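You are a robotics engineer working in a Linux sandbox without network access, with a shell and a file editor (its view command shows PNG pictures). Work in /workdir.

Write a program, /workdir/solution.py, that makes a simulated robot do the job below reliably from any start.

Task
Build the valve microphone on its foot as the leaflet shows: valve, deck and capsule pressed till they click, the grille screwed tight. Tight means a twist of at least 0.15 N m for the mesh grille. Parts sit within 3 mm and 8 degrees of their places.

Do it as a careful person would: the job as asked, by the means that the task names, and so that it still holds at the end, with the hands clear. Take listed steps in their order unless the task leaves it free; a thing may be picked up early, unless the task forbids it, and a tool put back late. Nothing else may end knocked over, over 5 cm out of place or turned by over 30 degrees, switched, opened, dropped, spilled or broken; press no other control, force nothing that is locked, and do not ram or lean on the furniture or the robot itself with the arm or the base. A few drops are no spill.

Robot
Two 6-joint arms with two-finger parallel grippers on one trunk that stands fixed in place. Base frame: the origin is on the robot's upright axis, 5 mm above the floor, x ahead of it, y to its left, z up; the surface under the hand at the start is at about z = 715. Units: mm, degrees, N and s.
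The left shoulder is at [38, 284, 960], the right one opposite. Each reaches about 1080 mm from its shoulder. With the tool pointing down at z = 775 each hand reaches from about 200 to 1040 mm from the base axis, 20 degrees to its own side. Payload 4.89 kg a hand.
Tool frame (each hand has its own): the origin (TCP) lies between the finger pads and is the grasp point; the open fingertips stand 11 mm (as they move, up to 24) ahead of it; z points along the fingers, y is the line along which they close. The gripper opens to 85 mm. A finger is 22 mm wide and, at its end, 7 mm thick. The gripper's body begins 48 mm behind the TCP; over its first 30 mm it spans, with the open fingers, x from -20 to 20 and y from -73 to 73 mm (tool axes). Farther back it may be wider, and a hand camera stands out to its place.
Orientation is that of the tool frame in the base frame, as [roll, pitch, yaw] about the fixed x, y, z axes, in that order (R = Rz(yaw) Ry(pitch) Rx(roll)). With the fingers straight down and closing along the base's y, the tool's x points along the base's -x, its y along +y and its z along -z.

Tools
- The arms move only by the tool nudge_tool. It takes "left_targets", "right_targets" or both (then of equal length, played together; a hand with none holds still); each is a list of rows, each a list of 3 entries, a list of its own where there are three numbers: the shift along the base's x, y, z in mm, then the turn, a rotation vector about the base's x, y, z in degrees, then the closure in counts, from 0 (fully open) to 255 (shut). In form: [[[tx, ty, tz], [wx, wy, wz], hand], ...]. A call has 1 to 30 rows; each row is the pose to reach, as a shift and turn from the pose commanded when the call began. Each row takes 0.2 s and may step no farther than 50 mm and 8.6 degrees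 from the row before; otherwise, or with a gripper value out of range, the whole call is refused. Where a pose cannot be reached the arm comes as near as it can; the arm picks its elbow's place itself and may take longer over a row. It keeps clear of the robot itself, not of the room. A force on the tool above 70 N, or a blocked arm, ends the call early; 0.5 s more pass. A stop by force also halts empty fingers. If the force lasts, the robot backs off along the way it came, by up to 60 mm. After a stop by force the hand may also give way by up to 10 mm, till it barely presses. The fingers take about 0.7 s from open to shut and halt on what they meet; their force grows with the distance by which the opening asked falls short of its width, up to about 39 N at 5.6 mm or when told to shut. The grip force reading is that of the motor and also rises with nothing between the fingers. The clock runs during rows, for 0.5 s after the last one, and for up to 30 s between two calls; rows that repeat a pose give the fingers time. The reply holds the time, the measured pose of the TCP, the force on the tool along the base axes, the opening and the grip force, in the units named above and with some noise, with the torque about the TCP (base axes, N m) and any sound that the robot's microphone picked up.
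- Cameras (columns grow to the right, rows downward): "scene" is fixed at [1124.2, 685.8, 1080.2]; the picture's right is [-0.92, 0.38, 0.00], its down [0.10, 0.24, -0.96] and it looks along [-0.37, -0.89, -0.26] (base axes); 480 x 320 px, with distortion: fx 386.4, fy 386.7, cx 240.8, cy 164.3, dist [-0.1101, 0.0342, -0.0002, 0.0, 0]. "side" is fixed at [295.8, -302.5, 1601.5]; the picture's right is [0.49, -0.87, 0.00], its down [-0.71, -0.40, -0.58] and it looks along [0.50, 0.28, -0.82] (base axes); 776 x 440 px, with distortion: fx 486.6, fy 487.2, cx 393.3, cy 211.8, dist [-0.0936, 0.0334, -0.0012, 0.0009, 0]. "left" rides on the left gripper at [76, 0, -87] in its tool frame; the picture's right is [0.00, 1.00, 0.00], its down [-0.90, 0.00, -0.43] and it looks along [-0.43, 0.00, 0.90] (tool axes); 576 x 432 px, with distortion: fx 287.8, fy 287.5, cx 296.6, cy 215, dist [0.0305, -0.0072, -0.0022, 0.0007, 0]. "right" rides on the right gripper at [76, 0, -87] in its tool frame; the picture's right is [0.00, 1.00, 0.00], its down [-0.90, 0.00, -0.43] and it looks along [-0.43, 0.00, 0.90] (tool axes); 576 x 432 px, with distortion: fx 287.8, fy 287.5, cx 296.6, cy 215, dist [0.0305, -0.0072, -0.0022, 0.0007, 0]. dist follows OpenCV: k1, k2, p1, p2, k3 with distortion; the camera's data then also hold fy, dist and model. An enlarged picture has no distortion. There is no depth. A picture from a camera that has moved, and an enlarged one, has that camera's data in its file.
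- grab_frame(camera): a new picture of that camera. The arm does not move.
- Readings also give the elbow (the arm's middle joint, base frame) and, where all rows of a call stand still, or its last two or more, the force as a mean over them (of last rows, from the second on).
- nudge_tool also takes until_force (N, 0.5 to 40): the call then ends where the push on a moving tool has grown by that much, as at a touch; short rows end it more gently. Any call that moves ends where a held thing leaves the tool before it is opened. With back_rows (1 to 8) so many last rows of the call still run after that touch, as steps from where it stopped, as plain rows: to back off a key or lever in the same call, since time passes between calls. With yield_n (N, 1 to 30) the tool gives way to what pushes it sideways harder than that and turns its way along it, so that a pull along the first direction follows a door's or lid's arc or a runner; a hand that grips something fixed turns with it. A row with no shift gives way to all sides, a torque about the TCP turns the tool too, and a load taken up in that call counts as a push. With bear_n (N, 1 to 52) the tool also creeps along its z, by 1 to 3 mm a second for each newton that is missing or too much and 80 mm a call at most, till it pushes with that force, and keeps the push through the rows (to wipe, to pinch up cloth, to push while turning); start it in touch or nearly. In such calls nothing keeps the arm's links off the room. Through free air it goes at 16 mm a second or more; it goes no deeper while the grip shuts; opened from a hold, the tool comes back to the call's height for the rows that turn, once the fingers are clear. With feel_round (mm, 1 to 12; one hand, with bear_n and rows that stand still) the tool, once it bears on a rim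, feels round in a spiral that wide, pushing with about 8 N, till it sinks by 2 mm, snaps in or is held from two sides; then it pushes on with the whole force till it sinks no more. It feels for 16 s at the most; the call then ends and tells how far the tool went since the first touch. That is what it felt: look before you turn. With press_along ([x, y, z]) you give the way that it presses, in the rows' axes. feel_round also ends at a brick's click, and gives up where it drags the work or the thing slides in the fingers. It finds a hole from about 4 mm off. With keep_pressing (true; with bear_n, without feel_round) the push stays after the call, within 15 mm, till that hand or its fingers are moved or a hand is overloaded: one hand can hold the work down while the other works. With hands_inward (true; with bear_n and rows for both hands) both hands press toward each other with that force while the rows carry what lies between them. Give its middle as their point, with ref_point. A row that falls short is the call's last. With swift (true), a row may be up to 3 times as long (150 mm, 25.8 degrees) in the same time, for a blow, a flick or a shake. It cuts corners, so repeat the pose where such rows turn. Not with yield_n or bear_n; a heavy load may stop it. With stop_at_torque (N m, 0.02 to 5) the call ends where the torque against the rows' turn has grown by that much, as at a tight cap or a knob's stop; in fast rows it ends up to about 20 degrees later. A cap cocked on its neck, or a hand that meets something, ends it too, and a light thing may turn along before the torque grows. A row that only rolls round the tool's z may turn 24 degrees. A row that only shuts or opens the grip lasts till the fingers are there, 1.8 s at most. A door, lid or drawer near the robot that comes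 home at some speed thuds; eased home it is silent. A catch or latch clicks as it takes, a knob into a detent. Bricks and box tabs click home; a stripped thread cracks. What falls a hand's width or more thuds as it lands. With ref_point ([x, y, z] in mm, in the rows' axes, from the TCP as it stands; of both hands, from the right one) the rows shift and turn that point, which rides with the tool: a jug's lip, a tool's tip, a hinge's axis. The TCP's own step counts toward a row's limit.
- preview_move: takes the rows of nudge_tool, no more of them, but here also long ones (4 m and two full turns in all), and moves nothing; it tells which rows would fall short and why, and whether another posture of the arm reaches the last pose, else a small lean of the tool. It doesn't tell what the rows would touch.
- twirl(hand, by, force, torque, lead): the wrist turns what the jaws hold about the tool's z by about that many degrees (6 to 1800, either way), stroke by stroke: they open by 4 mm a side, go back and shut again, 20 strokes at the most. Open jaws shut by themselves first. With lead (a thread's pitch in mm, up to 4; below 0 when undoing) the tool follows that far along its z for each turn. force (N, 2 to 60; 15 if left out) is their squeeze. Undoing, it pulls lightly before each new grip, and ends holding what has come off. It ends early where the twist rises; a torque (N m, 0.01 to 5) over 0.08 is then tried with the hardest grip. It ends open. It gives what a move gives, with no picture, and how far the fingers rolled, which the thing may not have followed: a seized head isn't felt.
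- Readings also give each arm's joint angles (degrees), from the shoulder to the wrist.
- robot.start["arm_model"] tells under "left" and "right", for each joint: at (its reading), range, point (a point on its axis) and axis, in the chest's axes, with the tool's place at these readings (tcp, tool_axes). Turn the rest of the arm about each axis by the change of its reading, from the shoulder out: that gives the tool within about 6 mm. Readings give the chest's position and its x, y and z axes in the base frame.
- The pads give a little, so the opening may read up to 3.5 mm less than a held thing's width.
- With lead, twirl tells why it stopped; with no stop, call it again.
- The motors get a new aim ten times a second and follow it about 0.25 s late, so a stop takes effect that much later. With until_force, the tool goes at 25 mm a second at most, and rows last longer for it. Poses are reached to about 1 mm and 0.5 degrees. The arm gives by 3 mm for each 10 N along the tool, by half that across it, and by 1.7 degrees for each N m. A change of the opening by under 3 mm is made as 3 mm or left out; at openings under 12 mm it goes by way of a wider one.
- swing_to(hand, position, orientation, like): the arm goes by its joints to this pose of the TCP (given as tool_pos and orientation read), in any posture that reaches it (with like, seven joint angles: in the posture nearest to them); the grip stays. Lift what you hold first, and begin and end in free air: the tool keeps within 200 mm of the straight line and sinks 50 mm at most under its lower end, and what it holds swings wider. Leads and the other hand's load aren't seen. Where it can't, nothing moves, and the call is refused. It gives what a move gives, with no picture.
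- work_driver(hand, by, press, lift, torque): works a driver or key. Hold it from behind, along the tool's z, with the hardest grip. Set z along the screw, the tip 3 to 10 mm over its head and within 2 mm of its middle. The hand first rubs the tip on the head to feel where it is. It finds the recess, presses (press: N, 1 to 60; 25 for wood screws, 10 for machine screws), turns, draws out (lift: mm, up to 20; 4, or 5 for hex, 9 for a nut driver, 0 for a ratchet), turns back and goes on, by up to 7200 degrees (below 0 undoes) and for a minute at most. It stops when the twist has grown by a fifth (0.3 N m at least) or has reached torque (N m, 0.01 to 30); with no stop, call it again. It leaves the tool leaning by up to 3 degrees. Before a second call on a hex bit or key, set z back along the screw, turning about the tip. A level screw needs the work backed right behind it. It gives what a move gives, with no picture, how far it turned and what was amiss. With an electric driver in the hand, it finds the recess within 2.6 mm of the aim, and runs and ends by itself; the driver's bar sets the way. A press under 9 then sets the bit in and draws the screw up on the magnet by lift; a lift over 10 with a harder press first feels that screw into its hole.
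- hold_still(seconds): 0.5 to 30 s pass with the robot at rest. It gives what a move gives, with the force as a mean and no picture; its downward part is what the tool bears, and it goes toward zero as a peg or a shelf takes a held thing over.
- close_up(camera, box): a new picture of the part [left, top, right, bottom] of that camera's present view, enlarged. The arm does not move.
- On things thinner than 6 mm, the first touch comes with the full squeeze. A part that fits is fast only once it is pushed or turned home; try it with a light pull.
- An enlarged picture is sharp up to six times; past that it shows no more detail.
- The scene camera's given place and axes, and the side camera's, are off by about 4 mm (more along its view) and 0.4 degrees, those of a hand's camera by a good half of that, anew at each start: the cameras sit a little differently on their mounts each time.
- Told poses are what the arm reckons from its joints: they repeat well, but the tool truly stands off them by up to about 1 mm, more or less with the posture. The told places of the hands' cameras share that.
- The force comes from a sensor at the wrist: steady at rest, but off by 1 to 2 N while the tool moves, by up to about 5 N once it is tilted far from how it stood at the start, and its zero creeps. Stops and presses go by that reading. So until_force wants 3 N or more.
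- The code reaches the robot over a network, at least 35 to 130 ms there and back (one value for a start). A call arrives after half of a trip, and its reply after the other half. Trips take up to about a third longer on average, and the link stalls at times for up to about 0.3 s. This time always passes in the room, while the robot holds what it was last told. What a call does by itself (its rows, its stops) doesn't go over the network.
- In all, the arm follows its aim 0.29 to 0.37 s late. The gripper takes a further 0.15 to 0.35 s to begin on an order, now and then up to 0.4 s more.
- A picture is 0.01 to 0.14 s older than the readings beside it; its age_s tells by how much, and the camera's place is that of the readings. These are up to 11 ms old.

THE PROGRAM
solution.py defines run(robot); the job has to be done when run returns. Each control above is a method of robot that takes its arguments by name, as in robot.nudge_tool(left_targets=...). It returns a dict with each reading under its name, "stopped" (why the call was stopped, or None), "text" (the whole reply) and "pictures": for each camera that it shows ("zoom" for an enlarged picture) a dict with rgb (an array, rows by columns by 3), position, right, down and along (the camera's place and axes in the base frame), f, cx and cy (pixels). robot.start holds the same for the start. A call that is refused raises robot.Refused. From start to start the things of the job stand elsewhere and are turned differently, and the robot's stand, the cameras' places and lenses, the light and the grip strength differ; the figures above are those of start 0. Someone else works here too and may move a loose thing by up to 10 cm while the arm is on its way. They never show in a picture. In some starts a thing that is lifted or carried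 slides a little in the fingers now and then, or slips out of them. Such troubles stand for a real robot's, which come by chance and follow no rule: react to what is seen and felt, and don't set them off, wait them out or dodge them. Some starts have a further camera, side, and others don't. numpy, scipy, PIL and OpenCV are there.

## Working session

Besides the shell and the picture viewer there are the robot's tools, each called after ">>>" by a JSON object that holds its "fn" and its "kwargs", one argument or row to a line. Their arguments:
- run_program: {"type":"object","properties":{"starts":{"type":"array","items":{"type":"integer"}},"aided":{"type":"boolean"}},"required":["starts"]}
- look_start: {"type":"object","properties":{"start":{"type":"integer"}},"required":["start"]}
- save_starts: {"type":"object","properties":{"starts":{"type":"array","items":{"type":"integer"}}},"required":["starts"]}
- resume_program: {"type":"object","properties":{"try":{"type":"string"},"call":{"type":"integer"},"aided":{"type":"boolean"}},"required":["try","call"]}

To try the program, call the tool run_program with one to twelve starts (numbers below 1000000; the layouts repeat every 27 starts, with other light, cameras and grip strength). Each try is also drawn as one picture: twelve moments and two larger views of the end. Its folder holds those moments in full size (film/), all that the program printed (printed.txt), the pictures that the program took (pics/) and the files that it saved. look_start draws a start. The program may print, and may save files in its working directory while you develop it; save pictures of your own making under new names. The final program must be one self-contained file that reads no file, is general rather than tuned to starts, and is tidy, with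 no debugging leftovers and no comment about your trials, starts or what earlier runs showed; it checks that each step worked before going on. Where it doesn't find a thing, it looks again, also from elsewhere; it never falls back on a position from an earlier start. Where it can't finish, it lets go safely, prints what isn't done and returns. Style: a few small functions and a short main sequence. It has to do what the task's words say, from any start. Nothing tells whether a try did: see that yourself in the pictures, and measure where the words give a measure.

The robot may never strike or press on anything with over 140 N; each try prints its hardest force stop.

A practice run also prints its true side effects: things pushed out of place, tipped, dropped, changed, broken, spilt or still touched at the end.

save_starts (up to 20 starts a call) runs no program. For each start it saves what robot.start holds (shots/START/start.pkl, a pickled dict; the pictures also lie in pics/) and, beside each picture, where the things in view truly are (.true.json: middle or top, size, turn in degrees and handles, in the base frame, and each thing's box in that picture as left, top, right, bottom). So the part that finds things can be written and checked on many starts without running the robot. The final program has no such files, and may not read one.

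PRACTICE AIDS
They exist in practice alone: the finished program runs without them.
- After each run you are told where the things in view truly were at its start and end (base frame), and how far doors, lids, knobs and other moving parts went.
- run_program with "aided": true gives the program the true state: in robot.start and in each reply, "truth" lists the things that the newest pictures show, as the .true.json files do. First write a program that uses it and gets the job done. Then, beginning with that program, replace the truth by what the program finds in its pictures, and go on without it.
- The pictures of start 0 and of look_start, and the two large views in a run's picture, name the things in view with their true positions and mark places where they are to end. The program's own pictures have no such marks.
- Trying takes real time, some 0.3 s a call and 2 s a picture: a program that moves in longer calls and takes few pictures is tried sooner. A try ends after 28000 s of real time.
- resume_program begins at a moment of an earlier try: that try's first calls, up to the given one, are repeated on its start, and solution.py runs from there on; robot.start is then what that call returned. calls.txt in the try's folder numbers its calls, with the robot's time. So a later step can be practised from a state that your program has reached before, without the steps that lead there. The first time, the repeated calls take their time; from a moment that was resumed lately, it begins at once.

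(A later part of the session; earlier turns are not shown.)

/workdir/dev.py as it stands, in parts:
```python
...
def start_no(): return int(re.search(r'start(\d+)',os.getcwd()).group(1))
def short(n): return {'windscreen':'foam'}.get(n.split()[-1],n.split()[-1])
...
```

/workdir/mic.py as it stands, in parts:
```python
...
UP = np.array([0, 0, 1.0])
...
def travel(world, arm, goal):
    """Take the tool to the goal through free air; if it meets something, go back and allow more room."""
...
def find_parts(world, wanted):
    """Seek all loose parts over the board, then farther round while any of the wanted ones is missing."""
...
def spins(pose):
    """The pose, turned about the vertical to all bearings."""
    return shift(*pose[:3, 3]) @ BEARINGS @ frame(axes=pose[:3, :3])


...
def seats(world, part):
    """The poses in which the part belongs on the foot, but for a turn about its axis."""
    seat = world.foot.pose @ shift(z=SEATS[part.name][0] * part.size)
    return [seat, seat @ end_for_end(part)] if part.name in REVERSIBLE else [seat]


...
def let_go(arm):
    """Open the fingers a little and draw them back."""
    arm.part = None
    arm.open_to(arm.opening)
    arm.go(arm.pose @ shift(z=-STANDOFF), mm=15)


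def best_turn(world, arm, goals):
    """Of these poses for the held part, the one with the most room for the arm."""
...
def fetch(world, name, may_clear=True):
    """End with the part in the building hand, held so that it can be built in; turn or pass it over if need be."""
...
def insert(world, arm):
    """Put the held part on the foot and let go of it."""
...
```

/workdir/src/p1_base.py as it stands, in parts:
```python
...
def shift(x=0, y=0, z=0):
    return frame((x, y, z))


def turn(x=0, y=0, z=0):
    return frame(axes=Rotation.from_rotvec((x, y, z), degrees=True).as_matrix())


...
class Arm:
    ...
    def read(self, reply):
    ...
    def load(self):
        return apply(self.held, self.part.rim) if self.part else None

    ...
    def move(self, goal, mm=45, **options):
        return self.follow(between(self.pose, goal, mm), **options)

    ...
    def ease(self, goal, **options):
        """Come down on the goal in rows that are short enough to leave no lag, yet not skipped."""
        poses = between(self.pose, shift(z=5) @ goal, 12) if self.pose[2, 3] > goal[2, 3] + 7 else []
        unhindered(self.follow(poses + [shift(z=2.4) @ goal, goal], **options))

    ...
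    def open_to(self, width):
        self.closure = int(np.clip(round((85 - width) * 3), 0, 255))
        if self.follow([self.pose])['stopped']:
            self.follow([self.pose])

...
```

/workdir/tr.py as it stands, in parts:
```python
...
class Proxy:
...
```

```bash
cd /workdir && cat > ex8.py <<'E'
import tr
from tr import *
def setup(robot):
    robot.start['pictures']=pickle.load(open('/workdir/shots/1/start.pkl','rb'))['pictures']
    robot=Proxy(robot);t=robot.start['time']
    f=min(glob.glob(f'/workdir/ck/{start_no()}_*.pkl'),key=lambda f:abs(float(f[:-4].split('_')[-1])-t))
    w,_=pickle.load(open(f,'rb'))
    for a in w.arms: a.robot=robot;a.read(robot.start)
    def truth(name):
        for cam in ('scene',w.builder.name):
            T=robot.grab_frame(camera=cam)['truth'];T=T['things'] if isinstance(T,dict) else T
            for x in T:
                if short(x['name'])==name: return x
    return w,w.builder,truth
E
cat > solution.py <<'E'
import sys;sys.path.insert(0,'/workdir')
from ex8 import *
def run(robot):
    w,arm,truth=setup(robot)
    for k,(off,tilt) in enumerate([((0,0),(0,0)),((1.5,0),(0,0)),((0,-2),(0,0)),((0,0),(0,5)),((0,0),(0,-8)),((0,0),(3,0))]):
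        fetch(w,'foam');part=arm.part;seat0=seats(w,part)[0]
        seat=best_turn(w,arm,list(spins(seat0)));home=seat0[:3,3]+UP*part.height/2
        def st(): t=truth('foam');return '%s t%s'%((t['centre']-home).round(0),t['tilt'])
        tool=lambda a:shift(z=a)@seat@inv(arm.held)@shift(*off)@turn(*tilt)
        travel(w,arm,tool(60));arm.ease(tool(40));f0=arm.force.copy();out=[st(),'w%.0f'%arm.width]
        for a in (34,30,27,24,20,16,12,8,4,1):
            r=arm.move(tool(a),mm=2.5,until_force=10);out.append('%d:%s'%(a,','.join('%.0f'%v for v in (arm.force-f0))))
            if (arm.force-f0)[2]>14: break
        out.append(st());let_go(arm);out.append(st());print(k,*out,flush=True)
        part.pose=seat
E
```

```text
(no output)
```

>>> {"fn": "resume_program", "kwargs": {
  "try": "071_start43",
  "call": 531,
  "aided": true
}}

```text
start 43: the program crashed; ended at 887 s after 21 calls; force stops 0; side effects: vm screen is still touched; picture: runs/072_start43/film.png
truly, at the start (base frame, mm): transformer can middle [966.0, -396.0, 751.0], turned -92.0 degrees; round circuit card middle [1040.0, -279.0, 735.0], turned -41.0 degrees; trim ring middle [639.0, -115.0, 733.0], turned 122.0 degrees; body tube middle [557.0, -308.0, 751.0], turned -93.0 degrees; foam windscreen middle [683.0, -360.0, 765.0], turned -173.0 degrees; miniature valve middle [910.0, -257.0, 762.0], turned 177.0 degrees; capsule deck middle [852.0, -129.0, 737.0], turned -121.0 degrees; microphone capsule middle [1043.0, -152.0, 738.0], turned -12.0 degrees; mesh grille middle [572.0, -222.0, 753.0], turned 168.0 degrees; coiled lead middle [396.0, -620.0, 1138.0], turned -93.0 degrees; yellow duster middle [477.0, -415.0, 746.0], its own corners [[383.0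, -411.0, 729.0], [489.0, -402.0, 729.0], [569.0, -487.0, 729.0], [392.0, -476.0, 729.0]], 30% lying open
truly, at the end (base frame, mm): transformer can middle [807.0, -251.0, 799.0], turned -11.0 degrees; round circuit card middle [807.0, -251.0, 817.0], turned -4.0 degrees; trim ring middle [807.0, -251.0, 788.0], turned -149.0 degrees; body tube middle [807.0, -251.0, 833.0], turned 10.0 degrees; foam windscreen middle [807.0, -251.0, 944.0], turned -169.0 degrees; miniature valve middle [807.0, -251.0, 835.0], turned -159.0 degrees; capsule deck middle [807.0, -251.0, 873.0], turned -3.0 degrees; microphone capsule middle [807.0, -251.0, 884.0], turned -89.0 degrees; mesh grille middle [807.0, -251.0, 898.0], turned 169.0 degrees; microphone foot middle [807.0, -251.0, 805.0], turned 176.0 degrees; microphone job board middle [806.0, -277.0, 734.0], turned 177.0 degrees; capsule holder middle [904.0, -359.0, 745.0], turned 177.0 degrees; microphone leaflet middle [845.0, -595.0, 861.0], turned 178.0 degrees; yellow duster middle [477.0, -415.0, 746.0], its own corners [[383.0, -411.0, 729.0], [489.0, -402.0, 729.0], [569.0, -487.0, 729.0], [392.0, -476.0, 729.0]], 30% lying open
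Traceback (most recent call last):
  File "solution.py", line 12, in run
    r=arm.move(tool(a),mm=2.5,until_force=10);out.append('%d:%s'%(a,','.join('%.0f'%v for v in (arm.force-f0))))
  File "/workdir/mic.py", line 211, in move
    return self.follow(between(self.pose, goal, mm), **options)
           ~~~~~~~~~~~^^^^^^^^^^^^^^^^^^^^^^^^^^^^^^^^^^^^^^^^^
  File "/workdir/mic.py", line 206, in follow
    reply, poses = self.read(self.call('nudge_tool', **{self.name + '_targets': rows}, **options)), poses[30:]
                   ~~~~~~~~~^^^^^^^^^^^^^^^^^^^^^^^^^^^^^^^^^^^^^^^^^^^^^^^^^^^^^^^^^^^^^^^^^^^^^^
  File "/workdir/mic.py", line 185, in read
    raise Lost('the %s slipped out of the fingers' % name)
mic.Lost: the foam slipped out of the fingers
```

```bash
cd /workdir && python3 - <<'E'
import glob,re,collections
d=collections.defaultdict(list)
for f in glob.glob('runs/0[67][0-9]_start*/log.txt'):
    for m in re.finditer(r'check_seat (\w+) (\d) ([\d.]+)',open(f).read()): d[m[1],m[2]].append(float(m[3]))
for k in sorted(d): v=sorted(d[k]);print(k,len(v),v[:7],v[len(v)//2])
E
cat > solution.py <<'E'
import sys;sys.path.insert(0,'/workdir')
from ex8 import *
def run(robot):
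    w,arm,truth=setup(robot)
    for k,(off,tilt) in enumerate([((0,0),(0,0)),((0,1.5),(0,0)),((0,-1.5),(0,0)),((1.5,0),(0,0)),((-1.5,0),(0,0)),((0,0),(0,-5))]):
      for var in (0,1):
        fetch(w,'foam');part=arm.part;seat0=seats(w,part)[0]
        seat=best_turn(w,arm,list(spins(seat0)));home=seat0[:3,3]+UP*part.height/2
        def st(): t=truth('foam');return '%s t%s'%((t['centre']-home).round(0),t['tilt'])
        tool=lambda a:shift(z=a)@seat@inv(arm.held)@shift(*off)@turn(*tilt)
        h=lambda:'h%.1f f%.1f'%((arm.pose-tool(0))[2,3],S['last'][arm.name+'_finger_force'])
        travel(w,arm,tool(60));arm.ease(tool(39));out=[st()]
        arm.part=None
        arm.move(tool(27.5),mm=2.5,until_force=4);out+=[h(),st()]
        if var:
            arm.open_to(2*part.radius-2);out+=[h(),st()];arm.move(tool(10),mm=2.5,until_force=4);out+=[h(),st()]
        let_go(arm);out.append(st());print(k,var,*out,flush=True)
        part.pose=seat
        if truth('foam')['tilt']>5: find_parts(w,['foam'])
E
```

```text
('can', '1') 34 [0.8, 0.82, 0.82, 0.83, 0.84, 0.84, 0.84] 0.89
('can', '3') 5 [0.72, 0.75, 0.79, 0.82, 0.84] 0.79
('capsule', '1') 32 [0.75, 0.76, 0.79, 0.79, 0.79, 0.79, 0.79] 0.84
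('capsule', '3') 3 [0.66, 0.84, 0.86] 0.84
('card', '1') 34 [0.77, 0.77, 0.82, 0.83, 0.83, 0.84, 0.86] 0.9
('deck', '1') 32 [0.8, 0.82, 0.89, 0.9, 0.91, 0.91, 0.91] 0.93
('foam', '1') 35 [0.24, 0.41, 0.41, 0.52, 0.53, 0.66, 0.78] 0.83
('foam', '3') 6 [0.27, 0.31, 0.35, 0.44, 0.63, 0.89] 0.44
('grille', '1') 35 [0.66, 0.7, 0.7, 0.71, 0.72, 0.73, 0.73] 0.77
('ring', '1') 32 [0.82, 0.83, 0.84, 0.84, 0.85, 0.85, 0.85] 0.88
('tube', '1') 32 [0.71, 0.73, 0.73, 0.75, 0.79, 0.8, 0.81] 0.87
('tube', '3') 1 [0.64] 0.64
('valve', '1') 33 [0.62, 0.68, 0.7, 0.75, 0.76, 0.78, 0.78] 0.84
('valve', '3') 1 [0.77] 0.77
```

>>> {"fn": "resume_program", "kwargs": {
  "try": "071_start43",
  "call": 531,
  "aided": true
}}

```text
start 43: the program crashed; ended at 1148 s after 223 calls; force stops 0; side effects: none; picture: runs/073_start43/film.png
truly, at the start (base frame, mm): transformer can middle [966.0, -396.0, 751.0], turned -92.0 degrees; round circuit card middle [1040.0, -279.0, 735.0], turned -41.0 degrees; trim ring middle [639.0, -115.0, 733.0], turned 122.0 degrees; body tube middle [557.0, -308.0, 751.0], turned -93.0 degrees; foam windscreen middle [683.0, -360.0, 765.0], turned -173.0 degrees; miniature valve middle [910.0, -257.0, 762.0], turned 177.0 degrees; capsule deck middle [852.0, -129.0, 737.0], turned -121.0 degrees; microphone capsule middle [1043.0, -152.0, 738.0], turned -12.0 degrees; mesh grille middle [572.0, -222.0, 753.0], turned 168.0 degrees; coiled lead middle [396.0, -620.0, 1138.0], turned -93.0 degrees; yellow duster middle [477.0, -415.0, 746.0], its own corners [[383.0, -411.0, 729.0], [489.0, -402.0, 729.0], [569.0, -487.0, 729.0], [392.0, -476.0, 729.0]], 30% lying open
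truly, at the end (base frame, mm): trim ring middle [807.0, -251.0, 788.0], turned -149.0 degrees; body tube middle [807.0, -251.0, 833.0], turned 10.0 degrees; foam windscreen middle [807.0, -244.0, 930.0], turned -176.0 degrees; mesh grille middle [807.0, -251.0, 898.0], turned 169.0 degrees; microphone foot middle [807.0, -251.0, 805.0], turned 176.0 degrees; microphone job board middle [806.0, -277.0, 734.0], turned 177.0 degrees; capsule holder middle [904.0, -359.0, 745.0], turned 177.0 degrees; microphone leaflet middle [845.0, -595.0, 861.0], turned 178.0 degrees; yellow duster middle [477.0, -415.0, 746.0], its own corners [[383.0, -411.0, 729.0], [489.0, -402.0, 729.0], [569.0, -487.0, 729.0], [392.0, -476.0, 729.0]], 30% lying open
0 0 [-0.  1. 37.] t0 h32.3 f2.4 [-0.  1. 32.] t1 [ 1.  7. 17.] t16
Traceback (most recent call last):
  File "solution.py", line 7, in run
    fetch(w,'foam');part=arm.part;seat0=seats(w,part)[0]
    ~~~~~^^^^^^^^^^
  File "/workdir/mic.py", line 1496, in fetch
    pick(world, arm, part, grip, views, final)
    ~~~~^^^^^^^^^^^^^^^^^^^^^^^^^^^^^^^^^^^^^^
  File "/workdir/mic.py", line 1363, in pick
    raise Lost('the %s has been moved' % part.name)
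mic.Lost: the foam has been moved
```

```bash
cd /workdir && wc -l src/*.py && cat stub.py && cat mk.py
```

```text
  257 src/p1_base.py
  154 src/p2_shapes.py
  184 src/p3_fit.py
  114 src/p4_stereo.py
  172 src/p5_plan.py
  133 src/p6_find.py
  138 src/p7_survey.py
  152 src/p8_grasp.py
  474 src/p9_job.py
 1778 total
import sys;sys.path.insert(0,'/workdir')
from tr import run
import glob,sys
src=''.join(open(f).read() for f in sorted(glob.glob('/workdir/src/p*.py')))
open('/workdir/mic.py','w').write(src)
if 'final' in sys.argv: open('/workdir/solution.py','w').write(src)
print(src.count('\n'),'lines')
```

```bash
cd /workdir && cat src/p9_job.py
```

```text
# ---------------------------------------------------------------- handling the parts

def examine(world, arm, part):
    """Measure a loose part from close by; gives it as it is, and the views."""
    others, part.spin_known = world.others(part), False
    arm.open_to(85)
    views = (views_of(world, arm, part.middle, part.reach + 16, (200, 260), 2, 20)
             or views_of(world, arm, part.middle, part.reach + 16, (330, 400), 2, 12))
    fits = []
    for start in both_ways(part):
        swivels = [shift(*start.middle) @ turn(z=angle) @ shift(*-start.middle) for angle in (0, -5, 5)]
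        fit = best([slide(placed(start, swivel @ start.pose), views, grid(18, 1.2), others) for swivel in swivels], 1)[0]
        fit.swell = 0
        locate(fit, views, [4, 4, 3, 3, 3, 0.01, 1], fit.pose[:3, :3], others, 85, slack=5, reaches=(1.3, 0.8, 0.5, 0.3))
        fits += both_ways(fit)
    part = max((slide(fit, views, hiders=others) for fit in fits), key=lambda fit: fit.evidence)
    if abs(part.pose[2, 2]) > 0.999:
        upright = turn(*np.degrees(np.cross(part.pose[:3, 2], UP)) * np.sign(part.pose[2, 2]))
        part.pose = shift(*part.middle) @ upright @ shift(*-part.middle) @ part.pose
    spread = [1, 1, 1, sway(part), sway(part), 0.01, 0.5]
    if locate(part, views, spread, part.pose[:3, :3], others, 85) < 0.38 or abs(part.swell) > 4.5:
        raise Lost('the %s is not where it was' % part.name)
    if part.name == 'card':
        part = keyed(part, views, others)
    else:
        part.pose = part.pose @ turn(z=bearing(part.pose[2, :3]))
    world.parts[part.name] = part
    return part, views


def both_ways(part):
    """The part, and the part turned end for end, unless it lies on its side as a hand has put it."""
    laid = part.handled and abs(part.pose[2, 2]) < 0.3
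    return [part] if laid else [part, placed(part, part.pose @ end_for_end(part))]


def sway(part):
    """By how many degrees a loose part's axis may be off: not at all if it stands squarely."""
    return 0.01 if abs(part.pose[2, 2]) > 0.9999 else 0.5


def keyed(part, views, hiders=()):
    """The part, turned so that its two holes lie as the views show them."""
    part = spun(part, views, hiders, 2)
    locate(part, views, [0.5, 0.5, 0.5, sway(part), sway(part), 4, 0.01], part.pose[:3, :3], hiders)
    return part


def pick(world, arm, part, grip, views, final):
    """Take the part with this grip, after a last look, and lift it."""
    arm.opening = min(grip.width + OPENING, 85)
    arm.open_to(arm.opening)
    travel(world, arm, part.pose @ grip.pose @ shift(z=-STANDOFF))
    last, others = arm.look(part.middle, part.reach + 10), world.others(part)
    spread = [1, 1, 1, sway(part), sway(part), 2 if part.name == 'card' else 0.01, 0.7]
    if locate(copy.copy(part), [last], spread, part.pose[:3, :3], others, arm.width, slack=2) < 0.33:
        raise Lost('the %s has been moved' % part.name)
    locate(part, views + [last], spread, part.pose[:3, :3], others, arm.width)
    arm.go(part.pose @ grip.pose @ shift(z=-25), until_force=8)
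    arm.go(part.pose @ grip.pose, mm=2.5, until_force=6)
    held = inv(arm.pose) @ part.pose
    held[1, 3] -= apply(held, grip.pose[None, :3, 3] * UP)[0, 1]
    arm.open_to(grip.width - 8 if part.name == 'foam' else 0)
    if abs(arm.width + 2 - grip.width) > 4.5 and part.name != 'foam':
        raise Lost('the fingers missed the %s' % part.name)
    part.pose, part.handled = arm.pose @ held, True
    world.uses[grip.kind] += 1
    if final:
        check_hold(arm, part, spin=0.01, swell=0.5)
    arm.part, arm.held = part, inv(arm.pose) @ part.pose
    lift(world, arm)
    arm.clicks_owed = int(part.name in CLICKING)


def lift(world, arm):
    """Raise the held part till it is free; let go if it holds fast."""
    name = arm.part.name
    if arm.move(shift(z=headroom(world, arm.part, arm.part.pose)) @ arm.pose, mm=5, until_force=6)['stopped']:
        let_go(arm)
        arm.clicks_owed = 0
        raise Lost('the %s does not come free' % name)


def fit_in_hand(arm, part, views, spin, swell):
    """The held part as the views show it, and their support; only clear signs make it slid or turned far."""
    across, axis, fit, slid = arm.pose[:3, 1], part.pose[:3, 2], copy.copy(part), copy.copy(part)
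    axes = Rotation.from_matrix(np.c_[np.cross(across, axis), across, axis]).as_matrix()
    spread = [0.6, 0.5, 0.6, 0.1, 1, spin, swell]
    support = locate(fit, views, spread, axes, width=arm.width, slack=1.5)
    rival = locate(slid, views, [2, 0.5, 5, 0.3, 6, spin, swell], axes, width=arm.width, slack=9,
                   reaches=(2, 1.3, 0.8, 0.5, 0.3, 0.2))
    if rival > support + 0.06 + 0.015 * norm(difference(fit.pose, slid.pose)[1]):
        fit, support = slid, rival
    if spin > 1:
        turned = spun(fit, views, stride=2)
        if turned.evidence > slide(fit, views).evidence + 8:
            return turned, locate(turned, views, spread, axes, width=arm.width)
    return fit, support


def check_hold(arm, part, spin=2, swell=0.1):
    """See how the part now sits between the fingers; of the squeezed foam, only that it is there."""
    views = [arm.look(part.middle, part.reach + 9)]
    if part.name == 'foam':
        fit, support = part, hue_share(part, views)
    else:
        fit, support = fit_in_hand(arm, part, views, spin if part.name == 'card' else 0.01, swell)
    if support < 0.28:
        raise Lost('the %s does not sit in the fingers as it should' % part.name)
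    part.pose, part.swell, arm.held = fit.pose, fit.swell, inv(arm.pose) @ fit.pose


def let_go(arm):
    """Open the fingers a little and draw them back."""
    arm.part = None
    arm.open_to(arm.opening)
    arm.go(arm.pose @ shift(z=-STANDOFF), mm=15)


def best_turn(world, arm, goals):
    """Of these poses for the held part, the one with the most room for the arm."""
    rise = headroom(world, arm.part, goals[0])
    poses = np.array(goals) @ inv(arm.held)
    costs = awkwardness(world, arm, poses, arm.width + 2, rise) + outlook(world, arm.part, np.array(goals))
    if costs.min() >= NEVER:
        raise NoWay('the %s cannot be put there with this grip' % arm.part.name)
    return goals[np.argmin(costs + 0.2 * norm(poses[:, :3, 0] - arm.pose[:3, 0], axis=1))]


def set_down(world, arm):
    """Put the held part on a free spot: upright if the grip allows, else on its side."""
    part, pads_level = arm.part, turn(z=-bearing(arm.held[2 if abs(arm.held[2, 2]) < 0.7 else 0, :3]))
    for tilts in (*rests(part), (180,)):
        with contextlib.suppress(NoWay):
            goal = best_turn(world, arm, np.vstack([spins(stand) for stand in stands(world, arm, part, tilts)]) @ pads_level)
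            travel(world, arm, shift(z=45) @ goal @ inv(arm.held))
            arm.move(shift(z=8) @ goal @ inv(arm.held), mm=5, until_force=4)
            arm.move(shift(z=-8) @ goal @ inv(arm.held), mm=1.5, until_force=3)
            return let_go(arm)
    raise NoWay('there is no place to put the %s down' % part.name)


def show_underside(world, arm):
    """Let the other hand's camera find the holes under the held deck."""
    viewer, deck = world.partner(arm), arm.part
    poses = [frame((x, 30 * arm.side + y, world.table + z)) @ turn(z=-yaw * arm.side) @ turn(y=-tilt) @ DOWN
             for z in (230, 280) for y in (0, 100) for x in (560, 480) for yaw, tilt in ((90, 60), (70, 70))]
    poses = [pose for pose in poses if world.clearance(arm, joints_for(arm.side, pose[None]))[0] > 30]
    for _ in visit(world, arm, poses):
        spots = viewpoints(world, viewer, deck.middle, (260, 310), 999, (50, 60, 70, 80), (0,), 25)
        spots.sort(key=lambda pose: unit((pose @ viewer.eye)[:3, 3] - deck.middle) @ deck.pose[:3, 2])
        for _ in visit(world, viewer, spots[:6:2]):
            views, fit = [viewer.look(deck.middle, deck.reach + 14)], copy.copy(deck)
            if locate(fit, views, [4, 4, 4, 1, 1, 0.01, 0.5], fit.pose[:3, :3], slack=9) > 0.35:
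                spin = turn(z=difference(deck.pose, keyed(fit, views).pose)[1] @ deck.pose[:3, 2])
                arm.held, deck.spin_known = arm.held @ spin, True
                return park(world, viewer, world.foot.middle)
        park(world, viewer, world.foot.middle)
    raise Trouble('the holes under the deck were not seen')


def plan_fetch(world, arms, part, reluctance):
    """The arm and the grip to take the part with, and whether it can be built in with that grip."""
    options = [(0, world.builder, None)] + [
        (reluctance * (k + 1) + 10 * (arm is not world.builder), arm, tilts)
        for k, tilts in enumerate(rests(part)) for arm in arms if k == 0 or part.pose[2, 2] < 0.5]
    cost, chosen = np.inf, (None, None, False)
    for extra, arm, tilts in options:
        if arm in arms and extra < cost:
            grip = plan_grasp(world, arm, part, stands(world, arm, part, tilts) if tilts else seats(world, part))
            if grip and grip.cost + extra < cost:
                cost, chosen = grip.cost + extra, (arm, grip, not tilts)
    return chosen


def fetch(world, name, may_clear=True):
    """End with the part in the building hand, held so that it can be built in; turn or pass it over if need be."""
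    for reluctance in (25, 30, 40, 60, 120, 240):
        armless = copy.copy(world)
        armless.arms = []
        arm, _, _ = plan_fetch(armless, [world.builder, world.partner(world.builder)], world.parts[name], reluctance)
        if not arm:
            if may_clear and make_room(world, world.parts[name]):
                continue
            break
        park(world, world.partner(arm), world.parts[name].middle)
        part, views = examine(world, arm, world.parts[name])
        _, grip, final = plan_fetch(world, [arm], part, reluctance)
        if grip:
            pick(world, arm, part, grip, views, final)
            if final:
                return
            set_down(world, arm)
    raise Lost('the %s cannot be gripped where it seems to be' % name)


def make_room(world, part):
    """Move the loose part that lies nearest to this one to a free spot; tells whether any was in the way."""
    gap, name = min([(part.distance(apply(other.pose, other.rim)).min(), other.name)
                     for other in world.others(part) if other.name in SEATS], default=(NEVER, None))
    if gap < 50:
        fetch(world, name, may_clear=False)
        set_down(world, world.builder)
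    return gap < 50


# ---------------------------------------------------------------- building

# How far above its seat a part may stand before it is pressed or screwed home.
PROUD = collections.defaultdict(float, valve=7.3, deck=2.5, capsule=2.5, grille=6.5, foam=35)
CLICK_FORCES, GENTLE_FORCES = (12, 20, 28, 36, 44) + (52,) * 10, (7,)
TOLERANCE, TIGHT, STROKE_STEP = 2.5, 0.15, 8


def check_foot(world, arm):
    """Measure the foot from where the hand stands; tells whether it is still in its place."""
    foot = copy.copy(world.foot)
    foot.pose = shift(z=world.level(foot.middle[None])[0] - foot.pose[2, 3]) @ foot.pose
    views = [arm.look(foot.pose[:3, 3] + UP * 0.45 * foot.height, 0.9 * foot.reach)]
    there = locate(foot, views, [2, 2, 0.15, 0.01, 0.01, 2, 0.3], hiders=[arm.part], width=arm.width, slack=6,
                   reaches=(1.3, 0.8, 0.5, 0.3, 0.2)) > 0.45
    if there:
        world.parts['foot'] = foot
    return there


def lower(world, arm, spin, wary):
    """Bring the held part over its seat and down, if wary only with the foot in sight; tells whether it got there."""
    name, proud = arm.part.name, max(PROUD[arm.part.name], TOLERANCE)
    height, guided = np.array(SEATS[name]) * world.size
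    goals = [pose for seat in seats(world, arm.part) for pose in spins(seat)[::HALF_TURN if name in KEYED else 1]]
    seat, held = turn(z=spin) @ inv(world.foot.pose) @ best_turn(world, arm, goals), arm.held

    def tool(above):
        return world.foot.pose @ shift(z=above) @ seat @ inv(arm.held)
    travel(world, arm, tool(world.foot.height - height + 20))
    for above in sorted({world.foot.height + 12, guided + 6}, reverse=True):
        arm.ease(tool(above - height), until_force=5)
        check_hold(arm, arm.part)
        if (not check_foot(world, arm) and wary) or norm(difference(held, arm.held)[1]) > 8:
            return False
    arm.go(tool(guided - height + 3))
    arm.move(tool(proud - 7.5 if name == 'foam' else -6), mm=2.5, until_force=4)
    for feel in (0, 0, 1.5, 2.5):
        if arm.pose[2, 3] > tool(proud)[2, 3]:
            if feel:
                arm.bear([arm.pose] * 3, 9, feel_round=feel)
            arm.move(shift(z=tool(-12)[2, 3] - arm.pose[2, 3]) @ arm.pose, mm=2.5, until_force=17 if name == 'valve' else 9)
    *aside, above = (arm.pose - tool(0))[:3, 3]
    return -4.5 < above < proud and norm(aside) < 4


def insert(world, arm):
    """Put the held part on the foot and let go of it."""
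    part = arm.part
    for attempt, spin in enumerate((0, 0, 4, -4)):
        if lower(world, arm, spin, wary=not attempt):
            break
        lift(world, arm)
        if not check_foot(world, arm):
            seek_foot(world, arm)
    else:
        raise Trouble('the %s does not go into its place' % part.name)
    let_go(arm)
    if not check_seat(world, arm, part, PROUD[part.name] + TOLERANCE):
        raise Trouble('the %s sits askew' % part.name)


def above_seat(world, part):
    """How far above its seat the part stands; NEVER unless it is upright on the foot's axis."""
    offsets = [inv(seat @ shift(z=part.height / 2)) @ part.pose @ shift(z=part.height / 2) for seat in seats(world, part)]
    return min(abs(o[2, 3]) if norm(o[:2, 3]) < 3 and o[2, 2] > 0.99 else NEVER for o in offsets)


def check_seat(world, arm, part, allowed):
    """Tell whether a part on the foot stands at most so far above its seat; if it seems not to, look from more sides."""
    views, heights = [arm.look(part.middle, part.reach + 20)], np.outer(np.arange(-PROUD[part.name] - 4, 8, 0.7), UP)
    for doubt in (1, 0):
        if not doubt:
            views += views_of(world, arm, part.middle, part.reach + 20, (220, 280), 2, 20)
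        fits = [slide(way, views, heights, [world.foot]) for way in (both_ways(part) if part.name == 'can' else [part])]
        fit = max(fits, key=lambda fit: fit.evidence)
        support = locate(fit, views, [0.5, 0.5, 3, 0.5, 0.5, 0.01, 0.2], hiders=[world.foot], width=arm.width, slack=2)
        if support > 0.3 + 0.1 * doubt and above_seat(world, fit) < allowed - doubt:
            break
    if support <= 0.3:
        raise Lost('the %s is not on the foot' % part.name)
    part.pose = fit.pose
    return above_seat(world, part) < allowed


def push(arm, goal, forces):
    """Push down along the upright line through the goal, harder and then rocking, till it clicks; then ease off."""
    for k, force in enumerate(forces):
        rock = 0.25 * max(k - 6, 0) * turn(z=90 * k)[:3, 0]
        arm.bear([shift(*rock + UP * (arm.pose - goal)[2, 3]) @ goal] * 10, force)
        if arm.clicks_owed <= 0 or (goal - arm.pose)[2, 3] > 10:
            break
    arm.bear([arm.pose] * 10, 5)


def press(world, arm, part, forces):
    """Push on the part's top with the shut fingers."""
    top = SEATS[part.name][0] * part.size + part.height
    options = [(3 * cost + extra, pose) for *tilt, cost in TILTS[:9]
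               for poses in [spins(world.foot.pose) @ pads_at(top + 1, 0, *tilt)]
               for pose, extra in zip(poses, awkwardness(world, arm, poses, 0, 40, [part.name], back=0)
                                      + 0.2 * norm(poses[:, :3, 0] - arm.pose[:3, 0], axis=1))]
    cost, goal = min(options, key=lambda option: option[0])
    if cost >= NEVER:
        raise NoWay('there is no room to press the %s' % part.name)
    arm.open_to(0)
    travel(world, arm, shift(z=PROUD[part.name] + 20) @ goal)
    arm.move(shift(z=-8) @ goal, mm=2.5, until_force=4)
    push(arm, goal, forces)
    arm.go(shift(z=35) @ goal, mm=10)
    arm.open_to(60)


def plan_stroke(world, arm, grille):
    """The tool poses of as long a clockwise stroke on the grille's upper end as the arm can make."""
    axis, width = seats(world, grille)[0], 2 * grille.radius
    axis[:2, 3] = grille.pose[:2, 3]
    for *tilt, _ in TILTS:
        poses = axis @ np.array([turn(z=-angle) for angle in range(0, 600, STROKE_STEP)]) @ pads_at(34 * grille.size, width, *tilt)
        free = awkwardness(world, arm, poses, 85 - OPENING, 5, [grille.name]) < 15
        runs = [[pose for pose, _ in run] for usable, run in itertools.groupby(zip(poses, free), lambda pair: pair[1])
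                if usable]
        if runs and len(max(runs, key=len)) > 7:
            return max(runs, key=len)[:30]
    raise NoWay('there is no room to turn the grille')


def strokes(world, arm, grille, degrees):
    """Set the open hand round the grille, again and again, to turn it so far clockwise; yields each stroke's poses."""
    stroke = plan_stroke(world, arm, grille)[::np.sign(degrees)]
    arm.open_to(85)
    travel(world, arm, stroke[0] @ shift(z=-STANDOFF))
    for _ in range(0, abs(degrees), STROKE_STEP * (len(stroke) - 1)):
        reached = np.argmin([norm(difference(arm.pose, pose)[1]) for pose in stroke])
        unhindered(arm.follow(shift(z=12) @ stroke[reached::-1]))
        arm.go(stroke[0], mm=4, until_force=6)
        yield shift(z=(arm.pose - stroke[0])[2, 3] - 1) @ stroke


@contextlib.contextmanager
def pinching(arm, grille, squeeze=85):
    """Hold the grille for a while, with the opening so much under its width."""
    arm.opening = 85
    arm.open_to(2 * grille.radius - squeeze)
    if abs(arm.width + 2 - 2 * grille.radius) > 4.5:
        raise Lost('the fingers missed the grille')
    yield
    arm.open_to(85)


def tighten(arm, grille, stroke):
    """Turn on in small steps till the twist at rest is well above what is asked; tells whether it got there."""
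    twists, zero = [0], arm.torque[2]
    with pinching(arm, grille):
        for pose in (pose for pair in zip(stroke, stroke[1:8]) for pose in between(*pair, degrees=1.2)):
            unhindered(arm.bear([pose] * 3, 16))
            twists.append(arm.torque[2] - zero)
            if min(twists[-10:]) > 1.5 * TIGHT or twists[-1] > 2.5 * TIGHT:
                return True
    return False


def run_down(arm, grille, stroke):
    """One stroke with a light hold, which does not pry the deck loose; tells whether the twist has risen."""
    with pinching(arm, grille, 3.5):
        return arm.bear(stroke[1:], 7, stop_at_torque=0.08)['stopped']


def screw(world, arm, grille):
    """Run the grille down and tighten it, always bearing down: else the deck lifts, or the foot turns along."""
    snug = False
    for stroke in strokes(world, arm, grille, 3200):
        tight = snug and tighten(arm, grille, stroke)
        snug = not snug and run_down(arm, grille, stroke)
        if tight or arm.clicks_owed > 0:
            break
    let_go(arm)
    if arm.clicks_owed > 0:
        reseat_deck(world, arm, grille)
        raise Trouble('the deck came loose under the grille')
    if not tight:
        raise Trouble('the grille does not get tight')


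def reseat_deck(world, arm, grille):
    """Undo the grille and push the deck home with it; the deck does not click while the thread holds."""
    for stroke in strokes(world, arm, grille, -1400):
        with pinching(arm, grille):
            arm.bear(stroke[1:], 12)
    with pinching(arm, grille):
        push(arm, arm.pose, CLICK_FORCES[:6])
    let_go(arm)
    if arm.clicks_owed > 0:
        press(world, arm, grille, CLICK_FORCES[:6])


def build_in(world, name):
    """Do one step of the leaflet."""
    arm = world.builder
    if name not in world.parts:
        raise Lost('the %s has not been found' % name)
    if above_seat(world, world.parts[name]) >= PROUD[name] + TOLERANCE:
        fetch(world, name)
        if name == 'deck':
            show_underside(world, arm)
        park(world, world.partner(arm), world.foot.middle)
        insert(world, arm)
    part = world.parts[name]
    if name == 'grille':
        screw(world, arm, part)
    elif arm.clicks_owed > 0 or above_seat(world, part) >= TOLERANCE:
        press(world, arm, part, CLICK_FORCES if name in CLICKING else GENTLE_FORCES)
    if not check_seat(world, arm, part, TOLERANCE) or arm.clicks_owed > 0:
        raise Trouble('the %s did not go home' % name)
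    world.parts['foot'] = Part('foot', world.size, world.foot.pose, (*world.foot.built, world.parts.pop(name).name))


# ---------------------------------------------------------------- the job

def empty_hands(world):
    """Put down what a hand still holds, and open it."""
    for arm in world.arms:
        if arm.part:
            lift(world, arm)
            set_down(world, arm)
        elif arm.closure:
            let_go(arm)
        arm.open_to(85)


def insist(world, task, *names):
    """Do a task; after a mishap, free the hands, seek what was lost and begin again."""
    mishap = None
    for attempt in range(9):
        try:
            if mishap:
                empty_hands(world)
            if names and (isinstance(mishap, Lost) or attempt % 3 == 2):
                if attempt % 3 == 2:
                    seek_foot(world, world.builder)
                if not find_parts(world, names):
                    raise Lost('the %s is nowhere to be seen' % names)
            return task(world, *names)
        except Trouble as trouble:
            print('Mishap:', trouble)
            mishap = trouble
            world.mishaps += [arm.pose for arm in world.arms]
    raise mishap


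def withdraw(world):
    empty_hands(world)
    for arm in world.arms if world.parts else ():
        park(world, arm, world.foot.middle)


def run(robot):
    world = World([Arm(robot, name) for name in SIDES])
    try:
        insist(world, survey)
        for name in SEATS:
            insist(world, build_in, name)
    except Trouble as trouble:
        print('Stopped, because %s. Not built in: %s.' % (trouble, ', '.join(world.to_do)))
    with contextlib.suppress(Trouble):
        insist(world, withdraw)
```

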